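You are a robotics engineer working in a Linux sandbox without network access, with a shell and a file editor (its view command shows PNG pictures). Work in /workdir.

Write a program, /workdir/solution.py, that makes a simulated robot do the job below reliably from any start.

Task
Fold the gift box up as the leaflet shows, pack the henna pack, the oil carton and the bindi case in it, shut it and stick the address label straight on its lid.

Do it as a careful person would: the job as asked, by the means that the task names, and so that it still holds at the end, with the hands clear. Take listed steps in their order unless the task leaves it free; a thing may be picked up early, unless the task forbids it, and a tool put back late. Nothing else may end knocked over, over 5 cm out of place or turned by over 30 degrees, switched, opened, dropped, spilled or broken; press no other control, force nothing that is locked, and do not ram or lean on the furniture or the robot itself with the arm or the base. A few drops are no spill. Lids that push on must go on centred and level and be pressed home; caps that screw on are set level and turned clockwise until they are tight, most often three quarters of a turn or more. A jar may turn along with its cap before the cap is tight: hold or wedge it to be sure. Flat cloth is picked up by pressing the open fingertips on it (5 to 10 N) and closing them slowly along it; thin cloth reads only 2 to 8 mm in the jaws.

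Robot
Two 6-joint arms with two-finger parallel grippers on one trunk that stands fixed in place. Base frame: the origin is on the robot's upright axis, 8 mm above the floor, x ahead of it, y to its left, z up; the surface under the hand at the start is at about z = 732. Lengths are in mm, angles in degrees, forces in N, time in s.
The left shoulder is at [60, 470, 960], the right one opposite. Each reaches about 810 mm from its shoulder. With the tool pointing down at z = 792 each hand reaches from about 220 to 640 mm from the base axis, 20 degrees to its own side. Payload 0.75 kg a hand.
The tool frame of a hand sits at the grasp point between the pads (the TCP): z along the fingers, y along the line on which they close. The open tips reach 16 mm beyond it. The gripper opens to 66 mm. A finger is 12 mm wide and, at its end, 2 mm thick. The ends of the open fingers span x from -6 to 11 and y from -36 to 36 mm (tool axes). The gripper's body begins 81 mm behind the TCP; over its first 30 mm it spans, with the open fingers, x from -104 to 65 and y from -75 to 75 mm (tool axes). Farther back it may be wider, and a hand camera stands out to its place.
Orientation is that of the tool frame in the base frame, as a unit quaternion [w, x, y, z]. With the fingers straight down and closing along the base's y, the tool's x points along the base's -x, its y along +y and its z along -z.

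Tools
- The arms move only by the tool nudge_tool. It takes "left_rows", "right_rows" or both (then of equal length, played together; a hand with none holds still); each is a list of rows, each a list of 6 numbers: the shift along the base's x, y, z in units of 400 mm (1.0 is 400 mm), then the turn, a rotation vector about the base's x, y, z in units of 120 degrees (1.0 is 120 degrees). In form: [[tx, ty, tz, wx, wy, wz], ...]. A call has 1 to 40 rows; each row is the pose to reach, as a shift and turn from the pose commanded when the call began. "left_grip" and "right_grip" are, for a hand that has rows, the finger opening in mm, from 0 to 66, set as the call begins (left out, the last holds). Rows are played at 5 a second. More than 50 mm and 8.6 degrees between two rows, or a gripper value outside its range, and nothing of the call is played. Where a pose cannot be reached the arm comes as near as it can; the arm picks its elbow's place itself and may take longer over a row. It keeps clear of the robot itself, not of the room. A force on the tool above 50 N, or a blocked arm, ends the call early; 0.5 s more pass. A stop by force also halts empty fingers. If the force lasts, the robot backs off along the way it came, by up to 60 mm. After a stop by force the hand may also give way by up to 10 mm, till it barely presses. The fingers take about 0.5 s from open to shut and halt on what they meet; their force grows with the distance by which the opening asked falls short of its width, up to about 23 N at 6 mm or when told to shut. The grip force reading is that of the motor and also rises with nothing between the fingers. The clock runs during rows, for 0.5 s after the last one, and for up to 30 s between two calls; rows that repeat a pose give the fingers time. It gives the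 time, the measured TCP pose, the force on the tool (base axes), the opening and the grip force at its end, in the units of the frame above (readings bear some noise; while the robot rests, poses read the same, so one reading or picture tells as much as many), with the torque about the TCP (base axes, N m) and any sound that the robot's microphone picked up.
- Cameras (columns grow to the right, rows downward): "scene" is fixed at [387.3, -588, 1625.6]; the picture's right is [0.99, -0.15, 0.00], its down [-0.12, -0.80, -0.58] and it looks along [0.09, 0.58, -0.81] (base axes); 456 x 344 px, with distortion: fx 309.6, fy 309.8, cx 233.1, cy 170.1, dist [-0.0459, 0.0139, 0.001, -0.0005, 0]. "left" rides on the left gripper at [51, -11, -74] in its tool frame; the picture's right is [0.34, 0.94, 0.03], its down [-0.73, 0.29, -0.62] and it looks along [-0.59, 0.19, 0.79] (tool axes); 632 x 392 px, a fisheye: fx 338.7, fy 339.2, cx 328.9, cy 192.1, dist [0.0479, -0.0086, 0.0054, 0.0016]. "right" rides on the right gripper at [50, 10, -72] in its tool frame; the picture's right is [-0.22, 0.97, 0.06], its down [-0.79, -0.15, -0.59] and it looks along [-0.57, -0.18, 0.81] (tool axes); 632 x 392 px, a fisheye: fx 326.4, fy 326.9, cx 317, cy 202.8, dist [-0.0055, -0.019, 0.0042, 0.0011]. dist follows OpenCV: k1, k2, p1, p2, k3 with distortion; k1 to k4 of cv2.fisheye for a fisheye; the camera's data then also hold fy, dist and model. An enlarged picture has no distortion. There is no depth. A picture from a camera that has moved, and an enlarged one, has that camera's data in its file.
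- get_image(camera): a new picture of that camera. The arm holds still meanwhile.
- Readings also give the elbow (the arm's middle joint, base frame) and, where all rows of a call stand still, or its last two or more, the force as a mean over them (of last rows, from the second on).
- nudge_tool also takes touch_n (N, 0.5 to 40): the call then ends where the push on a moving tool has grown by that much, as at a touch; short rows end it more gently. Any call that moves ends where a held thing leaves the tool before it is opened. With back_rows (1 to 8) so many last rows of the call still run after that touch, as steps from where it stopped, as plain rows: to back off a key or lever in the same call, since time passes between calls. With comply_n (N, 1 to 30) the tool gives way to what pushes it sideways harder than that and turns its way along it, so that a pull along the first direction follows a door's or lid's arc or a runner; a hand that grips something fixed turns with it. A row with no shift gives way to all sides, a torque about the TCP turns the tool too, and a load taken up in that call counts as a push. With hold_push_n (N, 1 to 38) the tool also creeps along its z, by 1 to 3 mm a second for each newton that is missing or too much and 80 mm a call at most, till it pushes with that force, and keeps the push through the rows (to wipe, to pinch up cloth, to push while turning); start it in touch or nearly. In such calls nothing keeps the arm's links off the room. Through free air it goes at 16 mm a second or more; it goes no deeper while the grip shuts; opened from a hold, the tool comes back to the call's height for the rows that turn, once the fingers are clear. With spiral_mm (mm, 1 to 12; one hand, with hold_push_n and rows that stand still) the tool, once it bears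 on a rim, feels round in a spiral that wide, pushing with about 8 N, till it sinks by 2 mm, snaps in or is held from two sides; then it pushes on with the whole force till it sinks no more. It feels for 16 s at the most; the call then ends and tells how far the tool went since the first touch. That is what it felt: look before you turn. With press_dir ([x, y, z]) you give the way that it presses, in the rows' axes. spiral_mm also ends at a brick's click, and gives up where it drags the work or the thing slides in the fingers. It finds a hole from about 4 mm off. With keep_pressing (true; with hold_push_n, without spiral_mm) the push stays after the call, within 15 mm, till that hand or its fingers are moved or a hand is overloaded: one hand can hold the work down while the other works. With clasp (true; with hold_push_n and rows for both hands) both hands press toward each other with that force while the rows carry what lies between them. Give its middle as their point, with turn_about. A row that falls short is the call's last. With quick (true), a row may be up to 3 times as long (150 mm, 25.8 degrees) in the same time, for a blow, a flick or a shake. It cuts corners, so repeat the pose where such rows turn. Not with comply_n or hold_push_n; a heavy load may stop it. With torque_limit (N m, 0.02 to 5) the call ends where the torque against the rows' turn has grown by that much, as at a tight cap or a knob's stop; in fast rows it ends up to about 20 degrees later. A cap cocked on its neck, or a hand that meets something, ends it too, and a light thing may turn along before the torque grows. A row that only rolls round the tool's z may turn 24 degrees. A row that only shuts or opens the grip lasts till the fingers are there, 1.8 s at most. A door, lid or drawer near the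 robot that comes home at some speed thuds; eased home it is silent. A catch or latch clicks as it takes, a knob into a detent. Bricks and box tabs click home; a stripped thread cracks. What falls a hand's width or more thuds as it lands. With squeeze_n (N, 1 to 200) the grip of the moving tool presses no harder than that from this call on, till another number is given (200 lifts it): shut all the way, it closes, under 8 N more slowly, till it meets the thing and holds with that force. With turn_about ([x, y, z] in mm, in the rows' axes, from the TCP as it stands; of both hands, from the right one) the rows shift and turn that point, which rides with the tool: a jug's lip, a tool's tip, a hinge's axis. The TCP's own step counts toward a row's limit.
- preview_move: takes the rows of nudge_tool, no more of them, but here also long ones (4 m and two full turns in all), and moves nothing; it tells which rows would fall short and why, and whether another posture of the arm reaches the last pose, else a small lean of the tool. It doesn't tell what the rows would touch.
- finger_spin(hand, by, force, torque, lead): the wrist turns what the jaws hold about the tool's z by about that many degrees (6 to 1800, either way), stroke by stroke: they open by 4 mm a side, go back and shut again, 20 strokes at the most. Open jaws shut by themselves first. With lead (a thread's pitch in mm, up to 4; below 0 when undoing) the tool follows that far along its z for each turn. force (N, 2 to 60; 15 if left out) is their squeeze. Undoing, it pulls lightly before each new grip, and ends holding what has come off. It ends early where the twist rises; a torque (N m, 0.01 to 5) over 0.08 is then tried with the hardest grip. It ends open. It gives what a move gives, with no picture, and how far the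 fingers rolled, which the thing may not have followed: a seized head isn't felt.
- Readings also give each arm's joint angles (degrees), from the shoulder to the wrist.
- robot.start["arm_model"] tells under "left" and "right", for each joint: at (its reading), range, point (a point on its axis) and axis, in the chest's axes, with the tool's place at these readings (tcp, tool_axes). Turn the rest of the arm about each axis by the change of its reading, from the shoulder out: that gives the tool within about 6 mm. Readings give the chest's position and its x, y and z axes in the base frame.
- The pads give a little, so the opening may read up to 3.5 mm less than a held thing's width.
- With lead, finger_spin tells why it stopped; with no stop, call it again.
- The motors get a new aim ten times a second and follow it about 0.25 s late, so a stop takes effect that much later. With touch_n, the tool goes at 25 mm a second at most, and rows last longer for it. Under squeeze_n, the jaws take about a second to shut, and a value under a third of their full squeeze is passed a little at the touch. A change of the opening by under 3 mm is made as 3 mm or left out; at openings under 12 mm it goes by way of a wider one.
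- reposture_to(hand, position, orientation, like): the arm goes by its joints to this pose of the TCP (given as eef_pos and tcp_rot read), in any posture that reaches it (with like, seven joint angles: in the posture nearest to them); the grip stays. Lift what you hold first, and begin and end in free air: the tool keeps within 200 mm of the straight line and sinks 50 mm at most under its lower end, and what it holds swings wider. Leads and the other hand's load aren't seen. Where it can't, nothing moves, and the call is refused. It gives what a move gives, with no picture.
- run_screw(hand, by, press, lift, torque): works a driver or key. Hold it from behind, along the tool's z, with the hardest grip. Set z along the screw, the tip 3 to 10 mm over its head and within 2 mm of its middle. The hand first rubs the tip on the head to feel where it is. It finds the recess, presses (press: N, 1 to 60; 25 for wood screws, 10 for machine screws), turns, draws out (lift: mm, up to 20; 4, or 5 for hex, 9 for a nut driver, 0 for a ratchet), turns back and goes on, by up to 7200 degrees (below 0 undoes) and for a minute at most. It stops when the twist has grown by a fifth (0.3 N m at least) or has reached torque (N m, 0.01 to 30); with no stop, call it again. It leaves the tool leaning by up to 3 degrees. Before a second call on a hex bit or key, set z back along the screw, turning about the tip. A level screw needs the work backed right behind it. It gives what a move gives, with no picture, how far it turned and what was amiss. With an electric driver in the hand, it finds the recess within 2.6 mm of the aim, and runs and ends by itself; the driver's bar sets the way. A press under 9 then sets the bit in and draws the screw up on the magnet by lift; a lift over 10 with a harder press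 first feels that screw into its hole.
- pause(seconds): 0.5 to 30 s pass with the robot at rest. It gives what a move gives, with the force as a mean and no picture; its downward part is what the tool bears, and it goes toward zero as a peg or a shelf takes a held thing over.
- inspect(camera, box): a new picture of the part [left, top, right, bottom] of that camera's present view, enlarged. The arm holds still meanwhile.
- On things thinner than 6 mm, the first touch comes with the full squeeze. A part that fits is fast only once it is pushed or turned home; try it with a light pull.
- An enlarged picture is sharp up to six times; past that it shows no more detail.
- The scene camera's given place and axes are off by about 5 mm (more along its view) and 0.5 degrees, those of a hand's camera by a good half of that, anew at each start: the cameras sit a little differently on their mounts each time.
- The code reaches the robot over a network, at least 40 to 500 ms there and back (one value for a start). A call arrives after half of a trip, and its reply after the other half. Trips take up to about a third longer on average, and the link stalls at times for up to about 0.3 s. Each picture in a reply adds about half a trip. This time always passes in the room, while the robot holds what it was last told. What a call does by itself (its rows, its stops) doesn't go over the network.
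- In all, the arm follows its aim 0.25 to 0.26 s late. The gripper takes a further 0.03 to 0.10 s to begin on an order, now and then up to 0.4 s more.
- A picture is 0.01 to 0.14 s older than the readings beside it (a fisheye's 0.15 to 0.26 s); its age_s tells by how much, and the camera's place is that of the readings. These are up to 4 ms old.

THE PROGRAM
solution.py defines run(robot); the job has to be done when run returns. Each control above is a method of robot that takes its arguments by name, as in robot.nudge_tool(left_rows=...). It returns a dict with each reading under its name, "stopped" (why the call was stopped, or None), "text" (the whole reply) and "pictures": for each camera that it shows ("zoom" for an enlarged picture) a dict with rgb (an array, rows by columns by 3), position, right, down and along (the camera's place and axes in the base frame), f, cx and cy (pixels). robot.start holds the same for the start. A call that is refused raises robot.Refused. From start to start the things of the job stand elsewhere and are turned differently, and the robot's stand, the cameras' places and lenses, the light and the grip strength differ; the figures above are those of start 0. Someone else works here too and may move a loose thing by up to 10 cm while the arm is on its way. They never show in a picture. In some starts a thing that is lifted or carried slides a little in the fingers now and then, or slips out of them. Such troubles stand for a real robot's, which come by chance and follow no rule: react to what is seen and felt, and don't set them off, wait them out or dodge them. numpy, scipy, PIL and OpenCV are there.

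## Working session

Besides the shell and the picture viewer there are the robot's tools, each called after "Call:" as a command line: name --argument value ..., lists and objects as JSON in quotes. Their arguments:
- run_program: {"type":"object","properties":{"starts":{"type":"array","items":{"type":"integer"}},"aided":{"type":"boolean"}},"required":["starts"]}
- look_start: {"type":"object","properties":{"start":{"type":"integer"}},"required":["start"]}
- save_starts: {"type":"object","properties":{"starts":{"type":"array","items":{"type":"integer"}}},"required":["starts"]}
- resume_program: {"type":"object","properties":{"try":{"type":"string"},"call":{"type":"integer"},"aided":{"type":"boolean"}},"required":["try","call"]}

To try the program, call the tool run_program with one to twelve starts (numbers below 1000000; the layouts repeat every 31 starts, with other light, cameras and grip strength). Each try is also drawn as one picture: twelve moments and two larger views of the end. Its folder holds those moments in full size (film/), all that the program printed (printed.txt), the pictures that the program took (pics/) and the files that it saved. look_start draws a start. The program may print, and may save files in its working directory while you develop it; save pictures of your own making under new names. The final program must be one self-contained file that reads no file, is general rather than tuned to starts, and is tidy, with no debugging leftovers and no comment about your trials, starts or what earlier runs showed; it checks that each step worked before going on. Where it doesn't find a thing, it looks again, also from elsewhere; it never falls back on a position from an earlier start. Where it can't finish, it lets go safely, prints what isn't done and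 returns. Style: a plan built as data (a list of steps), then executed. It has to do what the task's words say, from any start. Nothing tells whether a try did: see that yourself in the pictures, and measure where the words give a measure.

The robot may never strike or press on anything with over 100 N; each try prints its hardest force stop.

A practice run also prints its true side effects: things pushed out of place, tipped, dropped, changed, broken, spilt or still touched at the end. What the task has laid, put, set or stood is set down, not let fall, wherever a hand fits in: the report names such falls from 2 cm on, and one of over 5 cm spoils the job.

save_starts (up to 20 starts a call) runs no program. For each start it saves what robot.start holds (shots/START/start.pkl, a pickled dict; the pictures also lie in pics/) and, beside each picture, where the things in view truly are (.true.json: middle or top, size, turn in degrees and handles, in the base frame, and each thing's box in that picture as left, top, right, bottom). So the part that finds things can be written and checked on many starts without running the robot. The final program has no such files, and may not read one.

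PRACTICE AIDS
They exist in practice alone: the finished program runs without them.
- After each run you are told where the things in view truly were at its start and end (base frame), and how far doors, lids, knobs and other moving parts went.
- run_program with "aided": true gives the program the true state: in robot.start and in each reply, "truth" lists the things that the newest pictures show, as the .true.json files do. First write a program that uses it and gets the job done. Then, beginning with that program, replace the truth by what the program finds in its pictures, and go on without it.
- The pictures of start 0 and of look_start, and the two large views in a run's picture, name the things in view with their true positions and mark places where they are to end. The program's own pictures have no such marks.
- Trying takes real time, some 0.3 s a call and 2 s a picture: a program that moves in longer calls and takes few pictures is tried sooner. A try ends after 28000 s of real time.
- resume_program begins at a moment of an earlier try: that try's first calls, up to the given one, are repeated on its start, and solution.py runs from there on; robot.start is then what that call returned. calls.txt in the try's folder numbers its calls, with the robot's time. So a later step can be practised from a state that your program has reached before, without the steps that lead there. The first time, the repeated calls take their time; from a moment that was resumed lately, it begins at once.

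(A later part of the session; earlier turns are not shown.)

View /workdir/pics/m.png

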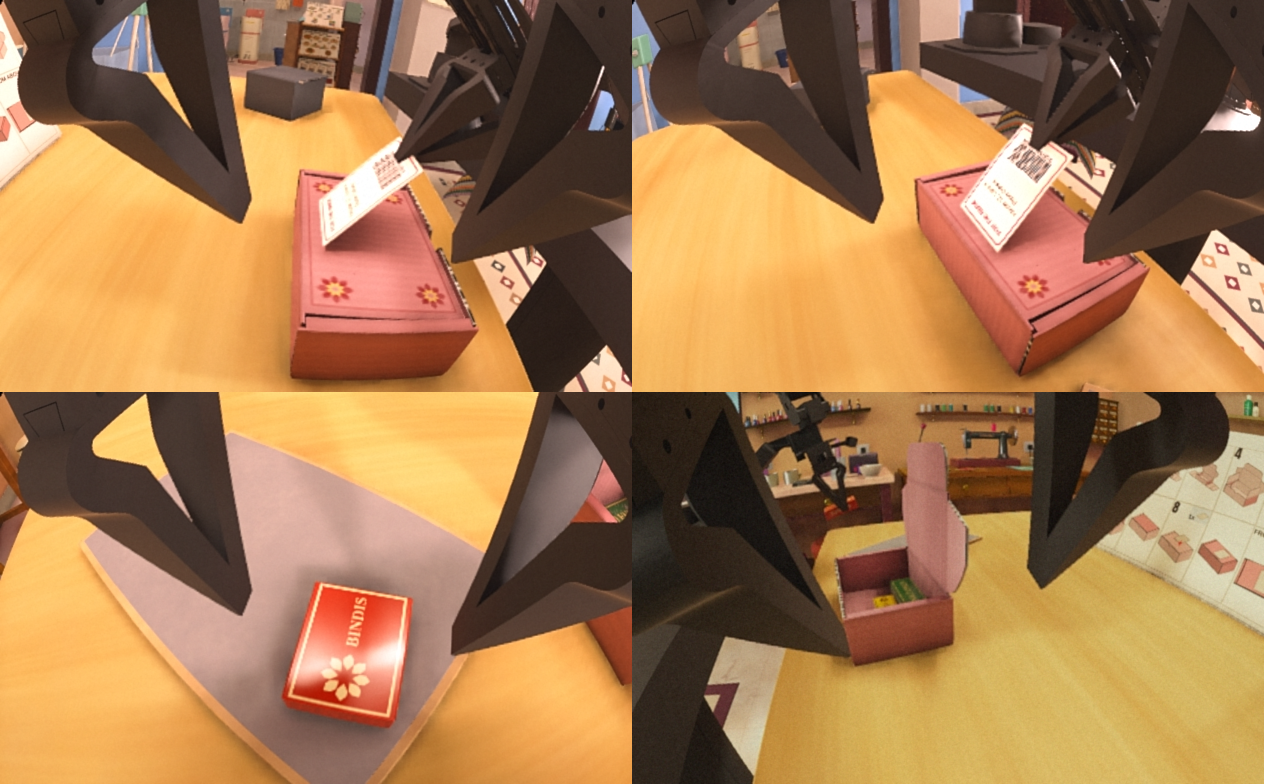

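```bash
cd /workdir && wc -l src/* && cat src/50_job.py && cat src/60_pack.py
```

```text
  165 src/10_geometry.py
  196 src/20_motion.py
  190 src/30_vision.py
   40 src/35_model.py
  104 src/37_track.py
  101 src/38_things.py
   90 src/40_calibrate.py
   17 src/45_needs.py
  137 src/50_job.py
   95 src/52_look.py
   70 src/54_place.py
  261 src/56_fold.py
  206 src/60_pack.py
   70 src/65_label.py
   83 src/70_plan.py
 1825 total

# ---------------------------------------------------------------- moves in the box's frame

MIRROR = {"left": np.eye(3), "right": np.diag([1.0, -1, 1])}
NO_PUSH = (0, 0, 0)
GRASP_HEIGHT = 5.0
GENTLE_GRIP = 9.0
KEPT_SHARE = 0.6  # of the angle at which a crease was held
LID_MIDDLE, LID_HEIGHT = 2.0, 52.5


def attitude(back=0.0, out=0.0, roll=0.0):
    """A left hand that leans toward the box's front and to its own side.

    At roll 0 it closes along y, at roll -90 along x with its camera on the outer side.
    """
    return matrix_of([-out, -back, 0]) @ rz(roll) @ DOWN


def at(point, rotation, finger=(0, 0, 0), push=NO_PUSH):
    """The waypoint that puts a spot on the fingertips at a point, pushing there."""
    return vec(*point) - rotation @ vec(*finger), rotation, vec(*push)


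def nearer_hand(pose):
    return "left" if pose[0][1] > 0 else "right"


def each(hands):
    return (hands,) if hands in HANDS else hands


def sweep(first, last, step=10.0):
    return np.linspace(first, last, int(np.ceil(abs(last - first) / step)) + 1)


class Hinge:
    """A crease through a point; its panel points one way when flat and another when folded square."""

    def __init__(self, point, flat, square=(0, 0, 1)):
        self.point, self.flat, self.square = vec(*point), vec(*flat), vec(*square)

    def along(self, angle):
        return self.flat * cos(angle) + self.square * sin(angle)

    def onward(self, angle):
        return self.along(angle + 90)

    def behind(self, angle, radius, depth=CARD / 2):
        return self.point + radius * self.along(angle) - depth * self.onward(angle)


class Job:
    """The robot at work. Waypoints are written for the left hand and mirrored for the right one."""

    def __init__(self, rig):
        self.rig, self.arms = rig, rig.arms
        self.box = self.first_place = None
        self.angles = dict.fromkeys(PANELS, 0.0)
        self.things = {}
        self.clicked = set()
        self.slides, self.clings = 0, False

    @property
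    def near(self):
        return nearer_hand(self.box)

    def placed(self, hand, waypoint, frame=None):
        m, frame, (position, rotation, push) = MIRROR[hand], frame or self.box, waypoint
        return *compose(frame, (m @ position, m @ rotation @ m)), frame[1] @ m @ push

    def move(self, hands, path, speed=100.0, grip=None, dwell=0, frame=None, **options):
        """Follow waypoints. A hand that holds the box down braces it against the other hand's push."""
        paths = {hand: [self.placed(hand, waypoint, frame) for waypoint in path] for hand in each(hands)}
        grips = None if grip is None else dict.fromkeys(paths, grip)
        for hand, arm in self.arms.items():
            if hand not in paths and arm.push[2] < -20:
                paths[hand] = [(*arm.goal, vec(*-0.7 * push[:2], arm.push[2])) for _, _, push in paths[OTHER[hand]]]
        self.rig.move(paths, speed, grips, dwell, **options)

    def unplaced(self, hand, pose, frame=None):
        m, (position, rotation) = MIRROR[hand], compose(invert(frame or self.box), pose)
        return m @ position, m @ rotation @ m

    def where(self, hand, finger=(0, 0, 0)):
        return apply(self.unplaced(hand, self.arms[hand].tip), finger)

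    def wait(self, seconds):
        self.rig.robot.pause(seconds=seconds)

    def rise(self, hand, height):
        position, rotation = self.unplaced(hand, self.arms[hand].goal)
        if position[2] < height:
            self.move(hand, [at(position, rotation), at((*position[:2], height), rotation)], 120)

    def stand_by(self, hand, roll=-90):
        self.rise(hand, 75)
        self.move(hand, [at((-15, 175, 125), attitude(10, 20, roll))], 150)
        self.arms[hand].trim()

    def is_free(self, hand, tip):
        return self.arms[hand].reaches(tip, 4) and clearance(tip, BODY) > 13

    def can_follow(self, hand, path, frame=None):
        return all(self.is_free(hand, self.placed(hand, waypoint, frame)[:2]) for waypoint in path)

    def obstacles(self):
        """Points on the robot's body and on the box."""
        poses = panel_poses(self.angles).values()
        return np.vstack([BODY] + [apply(compose(self.box, pose), points[::2]) for pose, (points, _) in zip(poses, Edges.RIMS)])

    def travel(self, hand, target, height, grip=None, load=0.0):
        """Go by the joints from above where the hand is to above a pose, over whatever is in the way."""
        arm, top, obstacles = self.arms[hand], self.box[0][2] + height, self.obstacles()
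        ends = [arm.joints_for((vec(*position[:2], max(position[2], top)), rotation)) for position, rotation in (arm.goal, target[:2])]
        path = [arm.tip_at(q) for q in np.linspace(*ends, int(np.abs(ends[1] - ends[0]).max() / 5) + 2)]
        for position, rotation in path:
            position[2] = max(position[2], top)
            while clearance((position, rotation), obstacles, load) < 10:
                position[2] += 10
        for (position, rotation), z in zip(path, ndi.maximum_filter1d([position[2] for position, _ in path], 3)):
            if arm.reaches((vec(*position[:2], z), rotation), 1):
                position[2] = z
        self.rig.move({hand: path}, 160, None if grip is None else {hand: grip})

    def rest(self, hands):
        for hand in each(hands):
            self.travel(hand, rest_pose(hand), 110)

    def draw_back(self):
        """Let go, and take each hand out of the work along its fingers."""
        for hand, arm in self.arms.items():
            position, rotation = arm.tip
            for distance, grips in ((3, None), (4, {hand: min(66, arm.width + 20)}), (45, None)):
                pose = position - distance * rotation[:, 2], rotation
                if arm.reaches(pose):
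                    self.rig.move({hand: [pose]}, 60, grips, 1, squeeze_n=200)

    # ------------------------------------------------------------ packing

    def way_in(self, slot, along, width=30):
        """Waypoints that bring a gift to its slot, tilted so that the hand clears the walls and the open lid."""
        x, y, roll, tilt, slide = slot
        r = (attitude(tilt, 0, roll) if roll == -90 else attitude(0, tilt, roll)) @ ry(along)
        low = vec(x, y, CARD + 4 + GRASP_HEIGHT + width / 2 * abs(sin(tilt)))
        return ([at(point, attitude(15, 0, roll) @ ry(along)) for point in ((-30, 185, 100), (-25, 60, 100))]
                + [at(low - distance * r[:, 2], r) for distance in (70, 35, 0)] + [at(low + (slide, 0, 0), r)])

    def best_grasp(self, gift, slot):
        """The most upright fingertip pose that takes a gift by its long sides, and its lean along the gift."""
        arm, obstacles, found = self.arms["left"], self.obstacles(), []
        leans = [along for along in ((0, -8, 8, -16, 16) if slot[2] == -90 else (0, 8, 16))
                 if all(arm.reaches(self.placed("left", waypoint)[:2]) for waypoint in self.way_in(slot, along))]
        for turn, along, across in itertools.product((0, 180), leans, (0, -6, 6, -12, 12, -18, 18)):
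            rotation = gift.pose[1] @ rz(turn) @ rx(across) @ ry(along) @ DOWN
            position = gift.pose[0] + (GRASP_HEIGHT - gift.size[2] / 2 + abs(sin(across)) * gift.size[1] / 2) * UP
            way = [(position + z * UP, rotation) for z in (0, 40, 80)]
            if all(arm.reaches(pose, 2) for pose in way):
                cramped = max(0, 10 - min(clearance(pose, obstacles) for pose in way))
                found.append((abs(along) + 2 * abs(across) + 3 * cramped + abs(arm.joints_for(way[0])[5] + 60) / 40, way[0], along))
        if not found:
            raise Failed(f"the {gift.name} is out of reach")
        return min(found, key=lambda entry: entry[0])[1:]

    def approach(self, name, slot):
        """Bring the open fingers over a gift; if it is no longer under them, find it anew."""
        gift = self.find(name)
        for _ in range(3):
            if self.in_box(name):
                raise Failed(f"the {name} lies in the box already")
            (position, rotation), along = self.best_grasp(gift, slot)
            self.travel("left", (position, rotation), 90)
            self.rig.move({"left": [(position + 40 * UP, rotation)]}, 120, dwell=1)
            seen, (share,) = fit_block([self.rig.look("left")], gift, (3, 3, 0.01, 0.01, 0.01, 3, 0.01, 0.01, 0.01))
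            log('  hover', seen.pose[0] - gift.pose[0], share)  # DEV
            if share > 0.3 and np.linalg.norm(seen.pose[0] - gift.pose[0]) < 5:
                break
            before, gift = gift, self.find(name)
            if np.linalg.norm(before.pose[0] - gift.pose[0]) < 4:
                self.travel("left", (position, rotation), 90)
                break
        return gift, (position, rotation), along

    def in_box(self, name):
        return name in self.things and np.all(np.abs(apply(invert(self.box), self.things[name].pose[0])[:2]) < (52, 88))

    def holds(self, gift):
        return gift.size[1] - 7 < self.arms["left"].width < gift.size[1] + 13

    def watch_box(self):
        """Set the right hand's camera on the box; gives a test of whether the box is still where it was."""
        self.move("right", [at((-15, 270, 150), attitude(10, 28, -90))], 150, grip=66, dwell=1)
        view = self.rig.look("right")
        state = refine_box([view], self.box, self.angles, [])
        edges = Edges(view, *state)
        shown = edges.evidence(*state) > 0

        def unmoved():
            edges.view = self.rig.look("right")
            log('  watch %.0f of %d' % (edges.evidence(*state)[shown].sum(), shown.sum()))  # DEV
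            return edges.evidence(*state)[shown].sum() >= 0

        return unmoved

    def pack(self, name, slot):
        if self.better_place(FOR_PACKING):
            self.make_room(FOR_PACKING)
        box_unmoved = self.watch_box()
        gift, (position, rotation), along = self.approach(name, slot)
        above = position + 80 * UP, rotation
        self.rig.move({"left": [(position + 30 * UP, rotation)]}, 100, {"left": min(66, gift.size[1] + 21)}, 1)
        self.rig.move({"left": [(position, rotation)]}, 50, dwell=1)
        self.rig.move({"left": [(position, rotation)]}, grips={"left": 0}, dwell=6, squeeze_n=GENTLE_GRIP)
        if not self.holds(gift):
            raise Failed(f"the fingers missed the {name}")
        try:
            self.rig.move({"left": [above]})
            self.put(gift, slot, along, box_unmoved)
        except Failed:
            if self.holds(gift) and name in self.things:
                self.travel("left", above, 90, load=gift.size[0])
                self.rig.move({"left": [above, (position + 2 * UP, rotation)]}, 60)
            raise

    def put(self, gift, slot, along, box_unmoved):
        arm = self.arms["left"]
        width = arm.width + 1
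        way = self.way_in(slot, along, width)
        self.travel("left", self.placed("left", way[0]), 90, load=gift.size[0])
        if not box_unmoved():
            raise Failed("the box has moved")
        for path, speed in ((way[:4], 100), (way[4:], 40)):
            self.move("left", path, speed, dwell=1)
            if not self.holds(gift):
                del self.things[gift.name]
                raise Failed(f"the {gift.name} slipped out of the fingers")
            if np.linalg.norm(arm.tip[0] - arm.goal[0]) > 12:
                self.move("left", way[3::-1], 60)
                raise Failed(f"something is in the {gift.name}'s way")
        self.rig.grip("left", np.hypot(width, gift.size[2]) + 2.5, squeeze_n=200)
        del self.things[gift.name]
        self.move("left", way[3:4], 40)
        self.move("left", way[2::-1], 140)

    def packed(self, name):
        """Whether a gift's colour shows in the box."""
        views, size = self.survey({}), USUAL_SIZES[name]
        inside = apply(self.box, list(itertools.product(range(-46, 47, 2), range(-76, 77, 2), (CARD + size[2],))))
        card = apply(self.box, list(itertools.product((50,), range(-60, 61, 10), range(40, 111, 10))))
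        areas = [4 * np.nansum(sample(tinted(view, name, card), view.project(inside))) for view in views]
        log('  packed', name, vec(*areas) / size[0] / size[1])  # DEV
        return self.in_box(name) or max(areas) > 0.15 * size[0] * size[1]

    # ------------------------------------------------------------ shutting

    def lid_crease(self, point, flat, lid=None):
        pose = panel_poses(self.angles if lid is None else dict(self.angles, lid=lid))["lid"]
        return Hinge(apply(pose, vec(*point, CARD / 2)), pose[1] @ vec(*flat, 0), pose[1] @ UP), pose[1] @ ry(90)

    def twist(self, starts, hinge, r, radius, angle):
        """Take a free panel, which stands at its start angle, in each hand; then bend them over in turn."""
        def spot(a, back=0.0):
            return at(hinge.behind(a, radius, 0), matrix_of(a * np.cross(hinge.flat, hinge.square)) @ r, (2, 0, back - 6))

        for hand, start in starts.items():
            self.move(hand, [spot(start, 50)], 140, grip=40)
            self.move(hand, [spot(start)], 80)
            self.rig.grip(hand, 0)
        held = {}
        for hand, start in starts.items():
            angles = [a for a in sweep(start, angle, 5) if self.can_follow(hand, [spot(a)])]
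            held[hand] = angles[-1]
            self.move(hand, [spot(a) for a in angles], 60)
            self.wait(11)
            self.move(hand, [spot(a) for a in angles[::-1] if a > 0.41 * held[hand]], 80)
        for hand, angle in held.items():
            self.move(hand, [spot(KEPT_SHARE * angle)], 80)
            self.rig.grip(hand, 20)
            self.move(hand, [spot(KEPT_SHARE * angle, 50), spot(0, 50)], 100)

    def bend_wings(self):
        hinge, lid = self.lid_crease((174, 77), (0, 1))
        self.move(HANDS, [at((20, 150, 180), attitude(0, 21, -90))], 150)
        self.twist({hand: self.angles[hand + " wing"] for hand in HANDS}, hinge, lid @ attitude(0, 21, -90), 32, 126)
        self.move(HANDS, [at((30, 160, 170), attitude(0, 25, -90))], 150)

    def crease_wings(self):
        """Fold both wings on with one fingertip each, and close the other fingers on the lid's back."""
        def spot(a, width, back=0.0):
            return at(hinge.behind(a, 29), lid @ attitude(0, 68, -90), (-5, -width / 2, back))

        (hinge, lid), first = self.lid_crease((168, 77), (0, 1)), min(self.angles[hand + " wing"] for hand in HANDS)
        self.move(HANDS, [at((30, 160, 170), attitude(0, 25, -90)), spot(first, 36, 32)], 140, grip=36)
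        self.move(HANDS, [spot(first, 36, 8)] + [spot(a, 36) for a in sweep(first, 115)], 50)
        for a, width in ((127, 26), (140, 21.5), (152, 16.5)):
            self.move(HANDS, [spot(a, width)], 50, grip=width)
        self.wait(10)
        position, r, _ = spot(a, width)
        self.move(HANDS, [at(position + (-6, 8, 0), r)], 50, grip=50)
        self.move(HANDS, [at(position + (-10, 60, 15), r)], 80)

    def pin_wall(self, hand):
        """Hold the box down by a side wall's top, clear of the lid's way."""
        r, edge = attitude(0, 37, 0), (2, 2, 0)
        self.move(hand, [at((0, 86, z), r, edge) for z in (95, 64)], 150, grip=0, dwell=1)
        self.move(hand, [at((0, 86, 56), r, edge, down * UP) for down in (0, -21)], 30)

    def bend_flap(self):
        hand, (hinge, lid) = self.near, self.lid_crease((202.6, 63), (1, 0))
        self.pin_wall(OTHER[hand])
        self.move(hand, [at((0, 160, 190), attitude(0, 45, 20))], 150)
        self.twist({hand: self.angles["flap"]}, hinge, lid @ attitude(0, 66, 90), 27, 100)
        self.move(hand, [at((0, 160, 190), attitude(0, 45, 20))], 150)

    def shut_lid(self):
        """Swing the lid down with one fingertip on its back and one bending the flap just enough to pass the front wall.

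        The flap keeps its spring, which holds the lid shut.
        """
        def astride(lid, flap, force, width=29, back=0.0):
            hinge, axes = self.lid_crease((202.6, 35), (1, 0), lid)
            return at(hinge.behind(flap, 27), axes @ attitude(-8 - lid / 4.5, 14, -90), (2, -width / 2, back), -force * hinge.flat)

        def on_top(lid, force, above=0.0):
            hinge, _ = self.lid_crease((181, 35), (1, 0), lid)
            return at(hinge.behind(0, 0) + above * UP, attitude(4, 6, -90), (2, 18, 0), -force * UP)

        hand, lid, flap = self.near, self.angles["lid"], self.angles["flap"]
        self.pin_wall(OTHER[hand])
        self.move(hand, [at((20, 130, 215), attitude(0, 25, -90)), astride(lid, flap, 0, 34, 32)], 140, grip=34)
        self.move(hand, [astride(lid, flap, 0, 34, 8)] + [astride(lid, a, (a - flap) / 12, 34) for a in sweep(flap, 100)], 50)
        self.move(hand, [astride(lid, 100, 4)], grip=29)
        self.move(hand, [astride(a, np.interp(a, (30, 55), (100, 112)), 5) for a in sweep(lid, 72, 5)], 60)
        self.move(hand, [astride(72, 100, 0)], 40)
        self.move(hand, [on_top(75, 2)], 80, grip=36)
        self.move(hand, [on_top(a, 3) for a in sweep(80, 90, 5)] + [on_top(90, 9)], 40)
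        self.wait(15)
        self.move(hand, [on_top(90, 0), on_top(90, 0, 60)], 40)

    def is_shut(self):
        self.angles.update({"flap": 88, "left wing": 89, "right wing": 89})
        self.survey({"lid": 91})
        return self.angles["lid"] > 84
```

```bash
cd /workdir && cat src/20_motion.py && cat src/65_label.py && cat src/70_plan.py
```

```text
# ---------------------------------------------------------------- motion

# Boxes round the fingers, the rail, the camera, its mount and the wrist, in the fingertips' frame.
HAND_PARTS = np.array([((-19, -50, -40), (16, 50, 0)), ((-29, -61, -90), (27, 61, -40)), ((-38, -78, -120), (20, 78, -90)),
                       ((35, -30, -125), (65, 30, -86)), ((-110, -24, -155), (-40, 24, -110)), ((-32, -32, -245), (32, 32, -120))])
BODY = np.array([(x, y, z) for y in range(-660, 661, 15)
                 for x, z in ((80, 888), (110, 888), (140, 888), (171, 888), (171, 860), (171, 830), (171, 800))], float)


def clearance(tip, points, load=0.0):
    """How far a hand, with a load of that length across its fingertips, keeps from the nearest of some points."""
    parts = np.concatenate([HAND_PARTS, [((-load / 2 - 5, -25, -30), (load / 2 + 5, 25, 20))]]) if load else HAND_PARTS
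    points = apply(invert(tip), points)[:, None]
    return np.maximum(parts[:, 0] - points, points - parts[:, 1]).max(-1).min()


def finger_shapes(width):
    """Points round each finger, in the fingertips' frame."""
    ends = [[(x, y + width / 2, z) for x in xs for y in (-1, thick)] for xs, thick, z in (((-6, 11), 3, 1), ((-25, 19), 24, -55))]
    points = np.linspace(*ends, 5).reshape(-1, 3)
    return points, points * (1, -1, 1)


class Arm:
    """One arm: where its fingertips truly are, and what to command to get them somewhere."""

    SAG = vec(0, -0.15, -0.13, -0.55, -0.4, 0)
    FRICTION = vec(0.28, 0.7, 0.38, 0.1, 0.1, 0.3)
    COMPLIANCE = vec(0.6, 0.21, 0.26, 0.85, 0.5, 1.5)
    push = np.zeros(3)
    lead = np.zeros(6)
    trims = 12

    def __init__(self, hand, reply):
        self.hand = hand
        self.offset, self.flex, self.shift = np.zeros(6), np.zeros(6), np.zeros(3)
        self.sag, self.friction = self.SAG.copy(), self.FRICTION.copy()
        self.heading = np.zeros(6)
        self.history = []
        self.read(reply)
        self.aim = self.q.copy()
        self.command = forward(hand, self.motor_angles(self.q, self.heading))[0], DOWN

    def read(self, reply):
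        self.q = inverse(self.hand, read_pose(reply, self.hand))
        self.width = reply[self.hand + "_width"]

    def tip_at(self, q):
        p, r = forward(self.hand, q + self.offset + self.flex * gravity_load(self.hand, q))
        return p + self.shift + TCP_TO_TIP * r[:, 2], r

    @property
    def tip(self):
        return self.tip_at(self.q)

    @property
    def goal(self):
        return self.tip_at(self.aim)

    def joints_for(self, tip):
        q = inverse(self.hand, (tip[0] - self.shift - TCP_TO_TIP * tip[1][:, 2], tip[1])) - self.offset
        return q - self.flex * gravity_load(self.hand, q - self.flex * gravity_load(self.hand, q))

    def reaches(self, tip, margin=0.0):
        q = self.joints_for(tip)
        return bool(np.all(q > JOINT_LOW + margin) and np.all(q < JOINT_HIGH - margin))

    def within_reach(self, tip):
        """A pose itself or, if it lies just past a joint's limit, its place at the nearest attitude that the arm can take."""
        def misfit(q):
            position, rotation = self.tip_at(q)
            return np.r_[10 * (position - tip[0]), turn_of(rotation @ tip[1].T)]

        if self.reaches(tip):
            return tip
        limits = JOINT_LOW + 0.1, JOINT_HIGH - 0.1
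        fit = least_squares(misfit, np.clip(self.joints_for(tip), *limits), bounds=limits, max_nfev=30)
        if np.linalg.norm(fit.fun) > 6:
            raise Failed(f"the {self.hand} hand cannot reach along its path")
        return self.tip_at(fit.x)

    def motor_angles(self, q, heading):
        return q + self.sag * gravity_load(self.hand, q) + self.friction * heading

    def rows_for(self, steps):
        """Rows that lead the joints by their sag, their friction and the push wanted at each pose."""
        origin, rows = self.command, []
        for tip, self.push in steps:
            q = self.joints_for(tip)
            _, points, axes = chain(self.hand, q)
            lead = self.COMPLIANCE * np.sum(np.cross(tip[0] - points, self.push) * axes, 1) / 1000
            self.heading = np.clip(self.heading + (q + lead - self.aim - self.lead) / 0.1, -1, 1)
            self.aim, self.lead = q, lead
            wanted = forward(self.hand, self.motor_angles(q, self.heading) + lead)
            stride = np.linalg.norm(wanted[0] - self.command[0]) / 48, np.linalg.norm(turn_of(wanted[1] @ self.command[1].T)) / 8.3
            self.command = blend(self.command, wanted, 1 / max(1, *stride))
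            rows.append(np.r_[(self.command[0] - origin[0]) / 400, turn_of(self.command[1] @ origin[1].T) / 120].tolist())
        return rows

    def halt(self):
        """After a stop the robot commands the pose at which the arm stays where it is."""
        self.command = forward(self.hand, self.q + 0.85 * self.sag * gravity_load(self.hand, self.q))
        self.aim, self.push, self.lead, self.heading, self.trims = self.q, np.zeros(3), np.zeros(6), np.zeros(6), 1

    def trim(self):
        """After a move through free air: correct the command's zero by the running mean of the misses."""
        implied = forward(self.hand, self.motor_angles(self.q, self.heading))
        self.trims = self.trims + 1 if np.linalg.norm(implied[0] - self.command[0]) < 6 else 1
        self.command = blend(self.command, implied, 1 / self.trims)

    def remember(self):
        self.history.append((self.command, self.q, self.heading, gravity_load(self.hand, self.q)))

    def learn_servo(self):
        """Fit sag, friction and the command's zero to the moves remembered in free air."""
        spread = np.r_[[6.0] * 3, [0.3] * 3, 0.001, 0.02, 0.02, 0.1, 0.1, 0.001, 0.3 * self.FRICTION]

        def misfit(x):
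            errors = [inverse(self.hand, (p + x[:3], r @ matrix_of(x[3:6]))) - q
                      - (self.SAG + x[6:12]) * load - (self.FRICTION + x[12:]) * heading
                      for (p, r), q, heading, load in self.history]
            return np.r_[(np.array(errors) / vec(0.08, 0.2, 0.2, 0.2, 0.2, 0.2)).ravel(), x / spread]

        x = least_squares(misfit, np.zeros(18), loss="soft_l1", max_nfev=8).x
        self.command = self.command[0] + x[:3], self.command[1] @ matrix_of(x[3:6])
        self.sag, self.friction = self.SAG + x[6:12], self.FRICTION + x[12:]
        self.history = []


class Rig:
    """Both arms, the cameras and the microphone."""

    heard_click = False

    def __init__(self, robot):
        self.robot = robot
        self.reply = robot.start
        self.arms = {hand: Arm(hand, robot.start) for hand in HANDS}
        self.mounts = {hand: compose(invert(self.arms[hand].tip), camera_pose(robot.start["pictures"][hand]))
                       for hand in HANDS}
        self.given_mounts = dict(self.mounts)

    def spread(self, paths, speed):
        """Each hand's waypoints as one (pose, push) for each row."""
        tips = {hand: [(self.arms[hand].goal, self.arms[hand].push)] for hand in paths}
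        for leg in range(max(len(path) for path in paths.values())):
            ends = {}
            for hand, path in paths.items():
                position, rotation, push = (*path[min(leg, len(path) - 1)], np.zeros(3))[:3]
                ends[hand] = *tips[hand][-1], (position, rotation), push
            count = max(max(np.linalg.norm(b[0] - a[0]) / min(speed / 5, 32), np.linalg.norm(g - f) / 5,
                            np.linalg.norm(turn_of(b[1] @ a[1].T)) / min(speed / 10, 5.5)) for a, f, b, g in ends.values())
            count = max(1, int(np.ceil(count - 1e-3)))
            for hand, (a, f, b, g) in ends.items():
                tips[hand] += [(self.arms[hand].within_reach(blend(a, b, t)), f + t * (g - f)) for t in np.arange(1, count + 1) / count]
        return {hand: poses[1:] for hand, poses in tips.items()}

    def move(self, paths, speed=100.0, grips=None, dwell=0, **options):
        """Lead the fingertips through (position, rotation[, push]) at `speed` mm/s; two paths go in step."""
        tips = {hand: poses + poses[-1:] * dwell for hand, poses in self.spread(paths, speed).items()}
        for first in range(0, len(next(iter(tips.values()))), 40):
            call = {hand + "_rows": self.arms[hand].rows_for(poses[first:first + 40]) for hand, poses in tips.items()}
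            call.update({hand + "_grip": float(width) for hand, width in (grips or {}).items() if first == 0})
            self.play(dict(call, **options))
            if self.reply["stopped"]:
                rest = {hand: [(*arm.goal, arm.push)] for hand, arm in self.arms.items()}
                for arm in self.arms.values():
                    arm.halt()
                if "left the tool" not in self.reply["stopped"]:
                    raise Failed("a hand ran into something")
                row = first + int(re.search(r"\d+", self.reply["stopped"]).group())
                rest.update({hand: [(*pose, push) for pose, push in poses[min(row, len(poses)) - 1:]] for hand, poses in tips.items()})
                return self.move(rest, speed, grips, **options)

    def play(self, call):
        self.reply = self.robot.nudge_tool(**call)
        for arm in self.arms.values():
            arm.read(self.reply)
        self.heard_click |= "click" in self.reply["text"]
        if "out of reach" in self.reply["text"]:
            raise Failed("a pose was out of reach")

    def grip(self, hand, width, **options):
        self.move({hand: [(*self.arms[hand].goal, self.arms[hand].push)]}, grips={hand: width}, dwell=3, **options)
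        return self.arms[hand].width

    def look(self, camera):
        picture = self.robot.get_image(camera=camera)["pictures"][camera]
        pose = compose(self.arms[camera].tip, self.mounts[camera]) if camera in HANDS else camera_pose(picture)
        view = View(picture, pose)
        for arm in self.arms.values():
            for finger in finger_shapes(arm.width):
                view.hide(apply(arm.tip, finger))
        return view


    # ------------------------------------------------------------ the label

    def peel_label(self):
        """Hook the label's free end upward with one fingertip, pinch it and peel it off the feeder."""
        self.rest(HANDS)
        edge, hinge = compose(self.find(LABEL).pose, (vec(-15, 0, 0), np.eye(3))), Hinge((0, 0, 0), (-1, 0, 0))

        def spot(point, width):
            return at(point, r, (2, -width / 2, -10))

        for lean in (15, 12, 9, 6):
            r = attitude(lean, 0, -90)
            if all(self.is_free("right", self.placed("right", spot((-32, 0, z), 66), edge)[:2]) for z in (0, 40)):
                break
        self.travel("right", self.placed("right", spot((-32, 0, 40), 66), edge), 105)
        self.move("right", [spot((-32, 0, 1), 66)], 60, dwell=1, frame=edge)
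        self.move("right", [spot(hinge.behind(a, 23 - a / 40, 0), 66) for a in sweep(0, 58)], 25, dwell=1, frame=edge)
        for width, dwell in ((44, 0), (22, 0), (0, 4)):
            self.move("right", [spot(hinge.behind(58, 21.5, 0), width)], 55, width, dwell, edge)
        self.move("right", [spot(point, 0) for point in ((0, 0, 45), (15, 0, 75), (25, 0, 110))], 30, frame=edge)

    def holds_label(self):
        """Hold the label aslant over the lid, and see with the other hand's camera how it sits in the fingers."""
        self.things.pop(LABEL, None)
        over = self.placed("right", at((0, 0, LID_HEIGHT + 58), attitude(42, 0, -90)))
        self.travel("right", over, 150)
        self.rig.move({"right": [over]}, dwell=1)
        guess = Block(LABEL, (apply(self.arms["right"].tip, (2, 0, 22.6)), self.box[1] @ ry(48)), USUAL_SIZES[LABEL])
        views = []
        for point, r in (((45, 105, 140), attitude(-12, 25, -105)), ((90, 85, 150), attitude(-12, 18, -130))):
            self.move("left", [at(point, r)], 150, grip=66, dwell=1)
            views.append(self.rig.look("left"))
        self.stand_by("left")
        label, shares = fit_block(views, guess, (4, 4, 0.01, 0.01, 4, 8, 3, 3, 0.01), (30, 20, 12, 8, 5, 4))
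        log('  in hand', shares, apply(invert(guess.pose), label.pose[0]), turn_of(guess.pose[1].T @ label.pose[1]))  # DEV
        if shares.min() > 0.4:
            self.things[LABEL] = label
        return LABEL in self.things

    def stick_label(self):
        """Set the label's far end on the lid, lay it down, pin that end, let go and press the rest on."""
        hinge, (centre, axes) = Hinge((LID_MIDDLE + 39, 0, LID_HEIGHT), (-1, 0, 0)), self.things[LABEL].pose
        pinch, r = self.unplaced("right", self.arms["right"].tip, (centre, axes))
        r = ry(48) @ rz(atan2(r[1, 2], r[0, 2])) @ ry(-48) @ attitude(42, 0, -90)
        path = [hinge.behind(a, 39 - pinch[0] - (48 - a) / 20, 0) + (0, pinch[1], 0) for a in sweep(48, 8)]
        self.move("right", [at(point, r) for point in [path[0] + 8 * UP] + path], 30)
        pressing, edge = attitude(-10, 55, -90), (10, 0, 0)

        def press(x, above=0.0, force=0.0):
            return at((LID_MIDDLE + x, 0, LID_HEIGHT + above), pressing, edge, -force * UP)

        self.move("left", [at((25, 120, 130), pressing, edge), press(27, 10)], 140, grip=0)
        self.move("left", [press(27), press(27, 0, 7)], 30, dwell=2)
        self.move("right", [at(path[-1], r, (0, -5, 0))], 30, grip=10, dwell=2)
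        self.move("right", [at(path[-1] + shift, r, (0, -5, 0)) for shift in ((-20, 0, 6), (-25, 20, 40))], 35)
        self.stand_by("right")
        for x in sweep(32, -32, 13):
            self.move("left", [press(x, 12), press(x), press(x, 0, 6), press(x, 0, 6), press(x), press(x, 12)], 40)

    def label_sits(self):
        """Whether the label is seen to lie straight in the middle of the lid."""
        self.survey({"lid": 91})
        self.rest("right")
        views = list(itertools.islice(self.look_round("left", apply(self.box, (LID_MIDDLE, 0, LID_HEIGHT)), 210), 2))
        guess = search_block(views, LABEL, USUAL_SIZES[LABEL], self.box[0][2] + LID_HEIGHT, self.box[0], 60)
        label, shares = fit_block(views, guess, (4, 4, 1, 1, 2, 5, 0.01, 0.01, 0.01), (6, 4, 4))
        position, _ = pose = compose(invert(self.box), label.pose)
        log('  label', shares, position, yaw_of(pose))  # DEV
        return shares.min() > 0.5 and np.hypot(position[0] - LID_MIDDLE, position[1]) < 15 and abs(wrap(yaw_of(pose), 180)) < 8


# ---------------------------------------------------------------- the plan

Step = collections.namedtuple("Step", "title action check tries", defaults=(3,))


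def make_plan(job):
    def find(name):
        return Step(f"find the {name}", lambda: job.find(name), lambda: name in job.things, 2)

    def place(title, needs):
        return Step(f"make room to {title}", lambda: job.make_room(needs), lambda: not job.better_place(needs), 6)

    def fold(title, action, angle, slack, *panels):
        return Step(title, action, lambda: job.stands(dict.fromkeys(panels, angle), slack), 4)

    def ears(side):
        return fold(f"fold in the {side} ears", lambda: job.fold_ears(side), 96, 16, f"{side} back ear", f"{side} front ear")

    def pack(name, *slot):
        return Step(f"pack the {name}", lambda: job.pack(name, slot), lambda: job.packed(name), 4)

    return [
        Step("find the flat box", job.calibrate, lambda: job.box is not None),
        find(BOARD),
        find(LABEL),
        place("fold", FOR_FOLDING),
        fold("raise the front wall", job.raise_front, 42, 25, "front"),
        fold("crease the front wall", job.crease_front, 84, 16, "front"),
        fold("raise the back wall", job.raise_back, 62, 22, "back"),
        fold("crease the back wall", job.crease_back, 84, 16, "back"),
        ears("left"),
        ears("right"),
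        fold("square the front and back walls", job.square_walls, 87, 10, "front", "back"),
        fold("raise the right side wall", lambda: job.raise_side("right"), 48, 20, "right outer"),
        Step("roll in the right side wall", job.roll_right_side, lambda: job.side_locked("right")),
        place("fold the left side wall", FOR_LEFT_WALL),
        fold("raise the left side wall", lambda: job.raise_side("left"), 48, 20, "left outer"),
        Step("roll in the left side wall", job.roll_left_side, lambda: job.side_locked("left")),
        place("pack", FOR_PACKING),
        pack(HENNA, 29, 0, -90, 28, 0),
        pack(OIL, -2, -34, -90, 11, 0),
        pack(BINDI, -19, 38, -180, -7, 6),
        place("shut the lid", FOR_SHUTTING),
        fold("bend the lid's wings", job.bend_wings, 76, 15, "left wing", "right wing"),
        fold("crease the lid's wings", job.crease_wings, 90, 16, "left wing", "right wing"),
        fold("bend the tuck flap", job.bend_flap, 60, 16, "flap"),
        Step("shut the lid", job.shut_lid, job.is_shut, 1),
        Step("peel the label off its feeder", job.peel_label, job.holds_label),
        Step("stick the label on the lid", job.stick_label, job.label_sits, 1),
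    ]


def carry_out(job, step):
    for _ in range(step.tries):
        try:
            step.action()
        except Failed as trouble:
            print(f"Trouble at '{step.title}': {trouble}.")
            log('TROUBLE', traceback.format_exc())  # DEV
            job.draw_back()
        if step.check():
            return
        log('CHECK FAILED', step.title)  # DEV
    raise Failed("its check failed")


def run(robot):
    job = Job(Rig(robot))
    plan = make_plan(job)
    try:
        while plan:
            carry_out(job, plan[0])
            plan.pop(0)
        print("The box is folded, packed, shut and labelled.")
    except (Failed, robot.Refused) as trouble:
        print(f"Could not {plan[0].title}: {trouble}. Not done: {'; '.join(step.title for step in plan)}.")
        with contextlib.suppress(Failed, robot.Refused):
            job.draw_back()
    if job.box:
        with contextlib.suppress(Failed, robot.Refused):
            job.rest(HANDS)
```

```bash
cd /workdir && cat dev/grips.py && python3 dev/grips.py 085 | head -40; cat dev/full.py; cat build.py; sed -n 455,480p runs/085_start44/calls.txt | cut -c1-260
```

```text
import glob,pickle,numpy as np,sys,re
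for d in sorted(glob.glob('runs/'+sys.argv[1]+'*')):
    R=pickle.load(open(d+'/rec.pkl','rb'))
    cp={int(m[0]):int(m[1]) for m in re.findall(r'checkpoint s(\d+) call (\d+)',open(d+'/log.txt').read())}
    T={}; s='%-12s max %.0f'%(d[5:],max(r['o']['left_gripper_force'] for r in R))
    for r in R: T.update({t['name']:t for t in r['o'].get('truth') or []})
    for k,n in ((17,'henna pack'),(18,'oil carton'),(19,'bindi case')):
        if k not in cp: continue
        rs=[r for r in R if cp[k]<r['call']<cp.get(k+1,9999) and r['o']['left_gripper_force']>3][:3]
        s+=' | %.0f: '%sorted(T[n]['size'])[1]+' '.join('%.1f/%.1f'%(r['o']['left_width'],r['o']['left_gripper_force']) for r in rs)
    print(s)
085_start12  max 24 | 30: 29.0/7.9 29.0/8.3 29.0/8.1 | 26: 24.9/8.5 24.9/8.8 24.9/8.4 | 38: 36.2/8.2 36.2/7.8 36.2/7.6
085_start14  max 28 | 30: 29.4/7.8 29.4/7.6 29.4/8.0 | 25: 24.6/7.2 24.6/7.2 24.6/7.0 | 41: 39.8/7.2 39.8/7.0 39.8/7.6
085_start18  max 29 | 30: 29.3/7.6 29.3/7.5 29.3/8.1 | 24: 23.0/7.5 23.0/7.0 23.0/7.0 | 39: 38.1/7.0 38.1/7.4 38.1/8.1
085_start19  max 34 | 30: 29.4/9.1 29.4/9.5 29.4/9.6 | 22: 21.9/5.7 21.9/5.6 21.9/6.4 | 43: 41.9/8.2 41.9/8.3 41.9/8.0
085_start32  max 24 | 30: 29.3/7.5 29.3/7.3 29.3/6.5 | 22: 21.8/6.8 21.8/7.1 21.8/7.2 | 43: 41.7/7.3 41.7/7.2 41.7/7.1
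085_start33  max 32 | 30: 29.4/6.9 29.4/7.2 29.4/6.9 | 23: 22.5/6.8 22.5/7.2 22.5/6.4 | 40: 39.6/6.2 39.6/6.5 39.6/6.7
085_start34  max 33 | 30: 31.6/6.5 31.6/6.2 31.6/6.1 | 24: 23.2/8.0 23.2/8.2 23.2/8.4 | 42: 41.2/7.2 41.2/6.6 41.2/7.7
085_start44  max 22 | 30: 28.9/7.4 28.9/7.9 28.9/7.6 | 25: 23.9/8.1 23.8/8.1 23.8/8.1 | 42: 38.6/8.1 37.3/7.6 37.3/7.1
FIRST,STOP=None,99
def tbox(): return true_box(Dev.truth,Dev.fresh,Dev.truth['gift box']['centre'][2]-1.5)
_survey=Job.survey
def _s(job,expected):
    q=Dev.quiet; Dev.quiet=True
    try: return _survey(job,expected)
    finally:
        Dev.quiet=q
        if 'gift box' in Dev.truth:
            b,A=tbox(); b=compose(job.G,b)
            log('  seen',job.box[0][:2].round(),'%.1f'%yaw_of(job.box),'err',(job.box[0]-b[0])[:2].round(1),'%.1f'%(yaw_of(job.box)-yaw_of(b)),' '.join('%s %.0f/%.0f'%(SHORT[TNAME[k]],v,A.get(k,-99)) for k,v in job.angles.items() if k in TNAME and (k in expected or abs(v-A.get(k,v))>4)))
        else: log('  seen',job.box[0][:2].round(),'%.1f'%yaw_of(job.box),' '.join('%s %.0f'%(SHORT[TNAME[k]],v) for k,v in job.angles.items() if k in expected or k in('front','back','lid')))
Job.survey=_s
_find=Job.find
def _f(job,name):
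    q=Dev.quiet; Dev.quiet=True
    try: b=_find(job,name)
    finally: Dev.quiet=q
    if name in Dev.truth:
        t=true_block(name); p=compose(job.G,t.pose); log('  found',name,'err',apply(invert(p),b.pose[0]).round(1),'%.1f'%wrap(yaw_of(b.pose)-yaw_of(p),180),(b.size-t.size).round(1))
    return b
Job.find=_f
def experiment(job):
    plan=make_plan(job); Dev.quiet=not hasattr(job,'step')
    for i in range(getattr(job,'step',0) if FIRST is None else FIRST,min(STOP,len(plan))):
        job.step=i; checkpoint('s%d'%i); log('####',i,plan[i].title)
        try: carry_out(job,plan[i])
        except Failed as e:
            log('FAILED',i,traceback.format_exc()); print('FAILED',i,e)
            if job.box: snap('failed')
            return
        if i==0:
            Dev.quiet=False
            if Dev.truth: job.G=compose(job.box,invert(tbox()[0]))
    job.step=i+1; checkpoint('s%d'%(i+1)); snap('end'); job.rest(HANDS); print('OK')
import sys,glob,base64,zlib,re,pickle
src=''.join(open(f).read() for f in sorted(glob.glob('/workdir/src/*.py')))
if sys.argv[1]=='final':
    out='\n'.join(l for l in src.split('\n') if not l.endswith('# DEV'))
else:
    st=[]
    for run,cp in zip(sys.argv[2::2],sys.argv[3::2]):
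        d=sorted(glob.glob('/workdir/runs/'+run+'*'))[0]; raw=pickle.load(open(f'{d}/states.pkl','rb'))[cp]
        st.append(base64.b64encode(zlib.compress(raw)).decode())
        print('resume',d.split('/')[-1],'call',pickle.loads(raw)['calls'])
    out=src+open('/workdir/dev/model.py').read()+open('/workdir/dev/hooks.py').read()+open('/workdir/dev/survey.py').read()+'\nSTATE=%r\n'%st+open('/workdir/dev/'+sys.argv[1]+'.py').read()
compile(out,'solution.py','exec'); open('/workdir/solution.py','w').write(out)
455 1009.4 s get_image
456 1012.9 s nudge_tool
457 1013.2 s get_image
458 1016.7 s nudge_tool
459 1019.7 s nudge_tool
460 1020.1 s get_image
461 1024.6 s nudge_tool
462 1025.6 s nudge_tool
463 1026.0 s get_image
464 1035.0 s nudge_tool
465 1036.6 s nudge_tool
466 1037.6 s nudge_tool
467 1037.9 s get_image
468 1040.7 s nudge_tool
469 1041.8 s nudge_tool
470 1042.0 s get_image
471 1044.4 s nudge_tool
472 1045.4 s nudge_tool
473 1045.7 s get_image
474 1052.7 s nudge_tool
475 1053.8 s nudge_tool
476 1054.2 s get_image
477 1058.7 s nudge_tool
478 1060.1 s nudge_tool
479 1060.4 s get_image
480 1061.7 s nudge_tool
```

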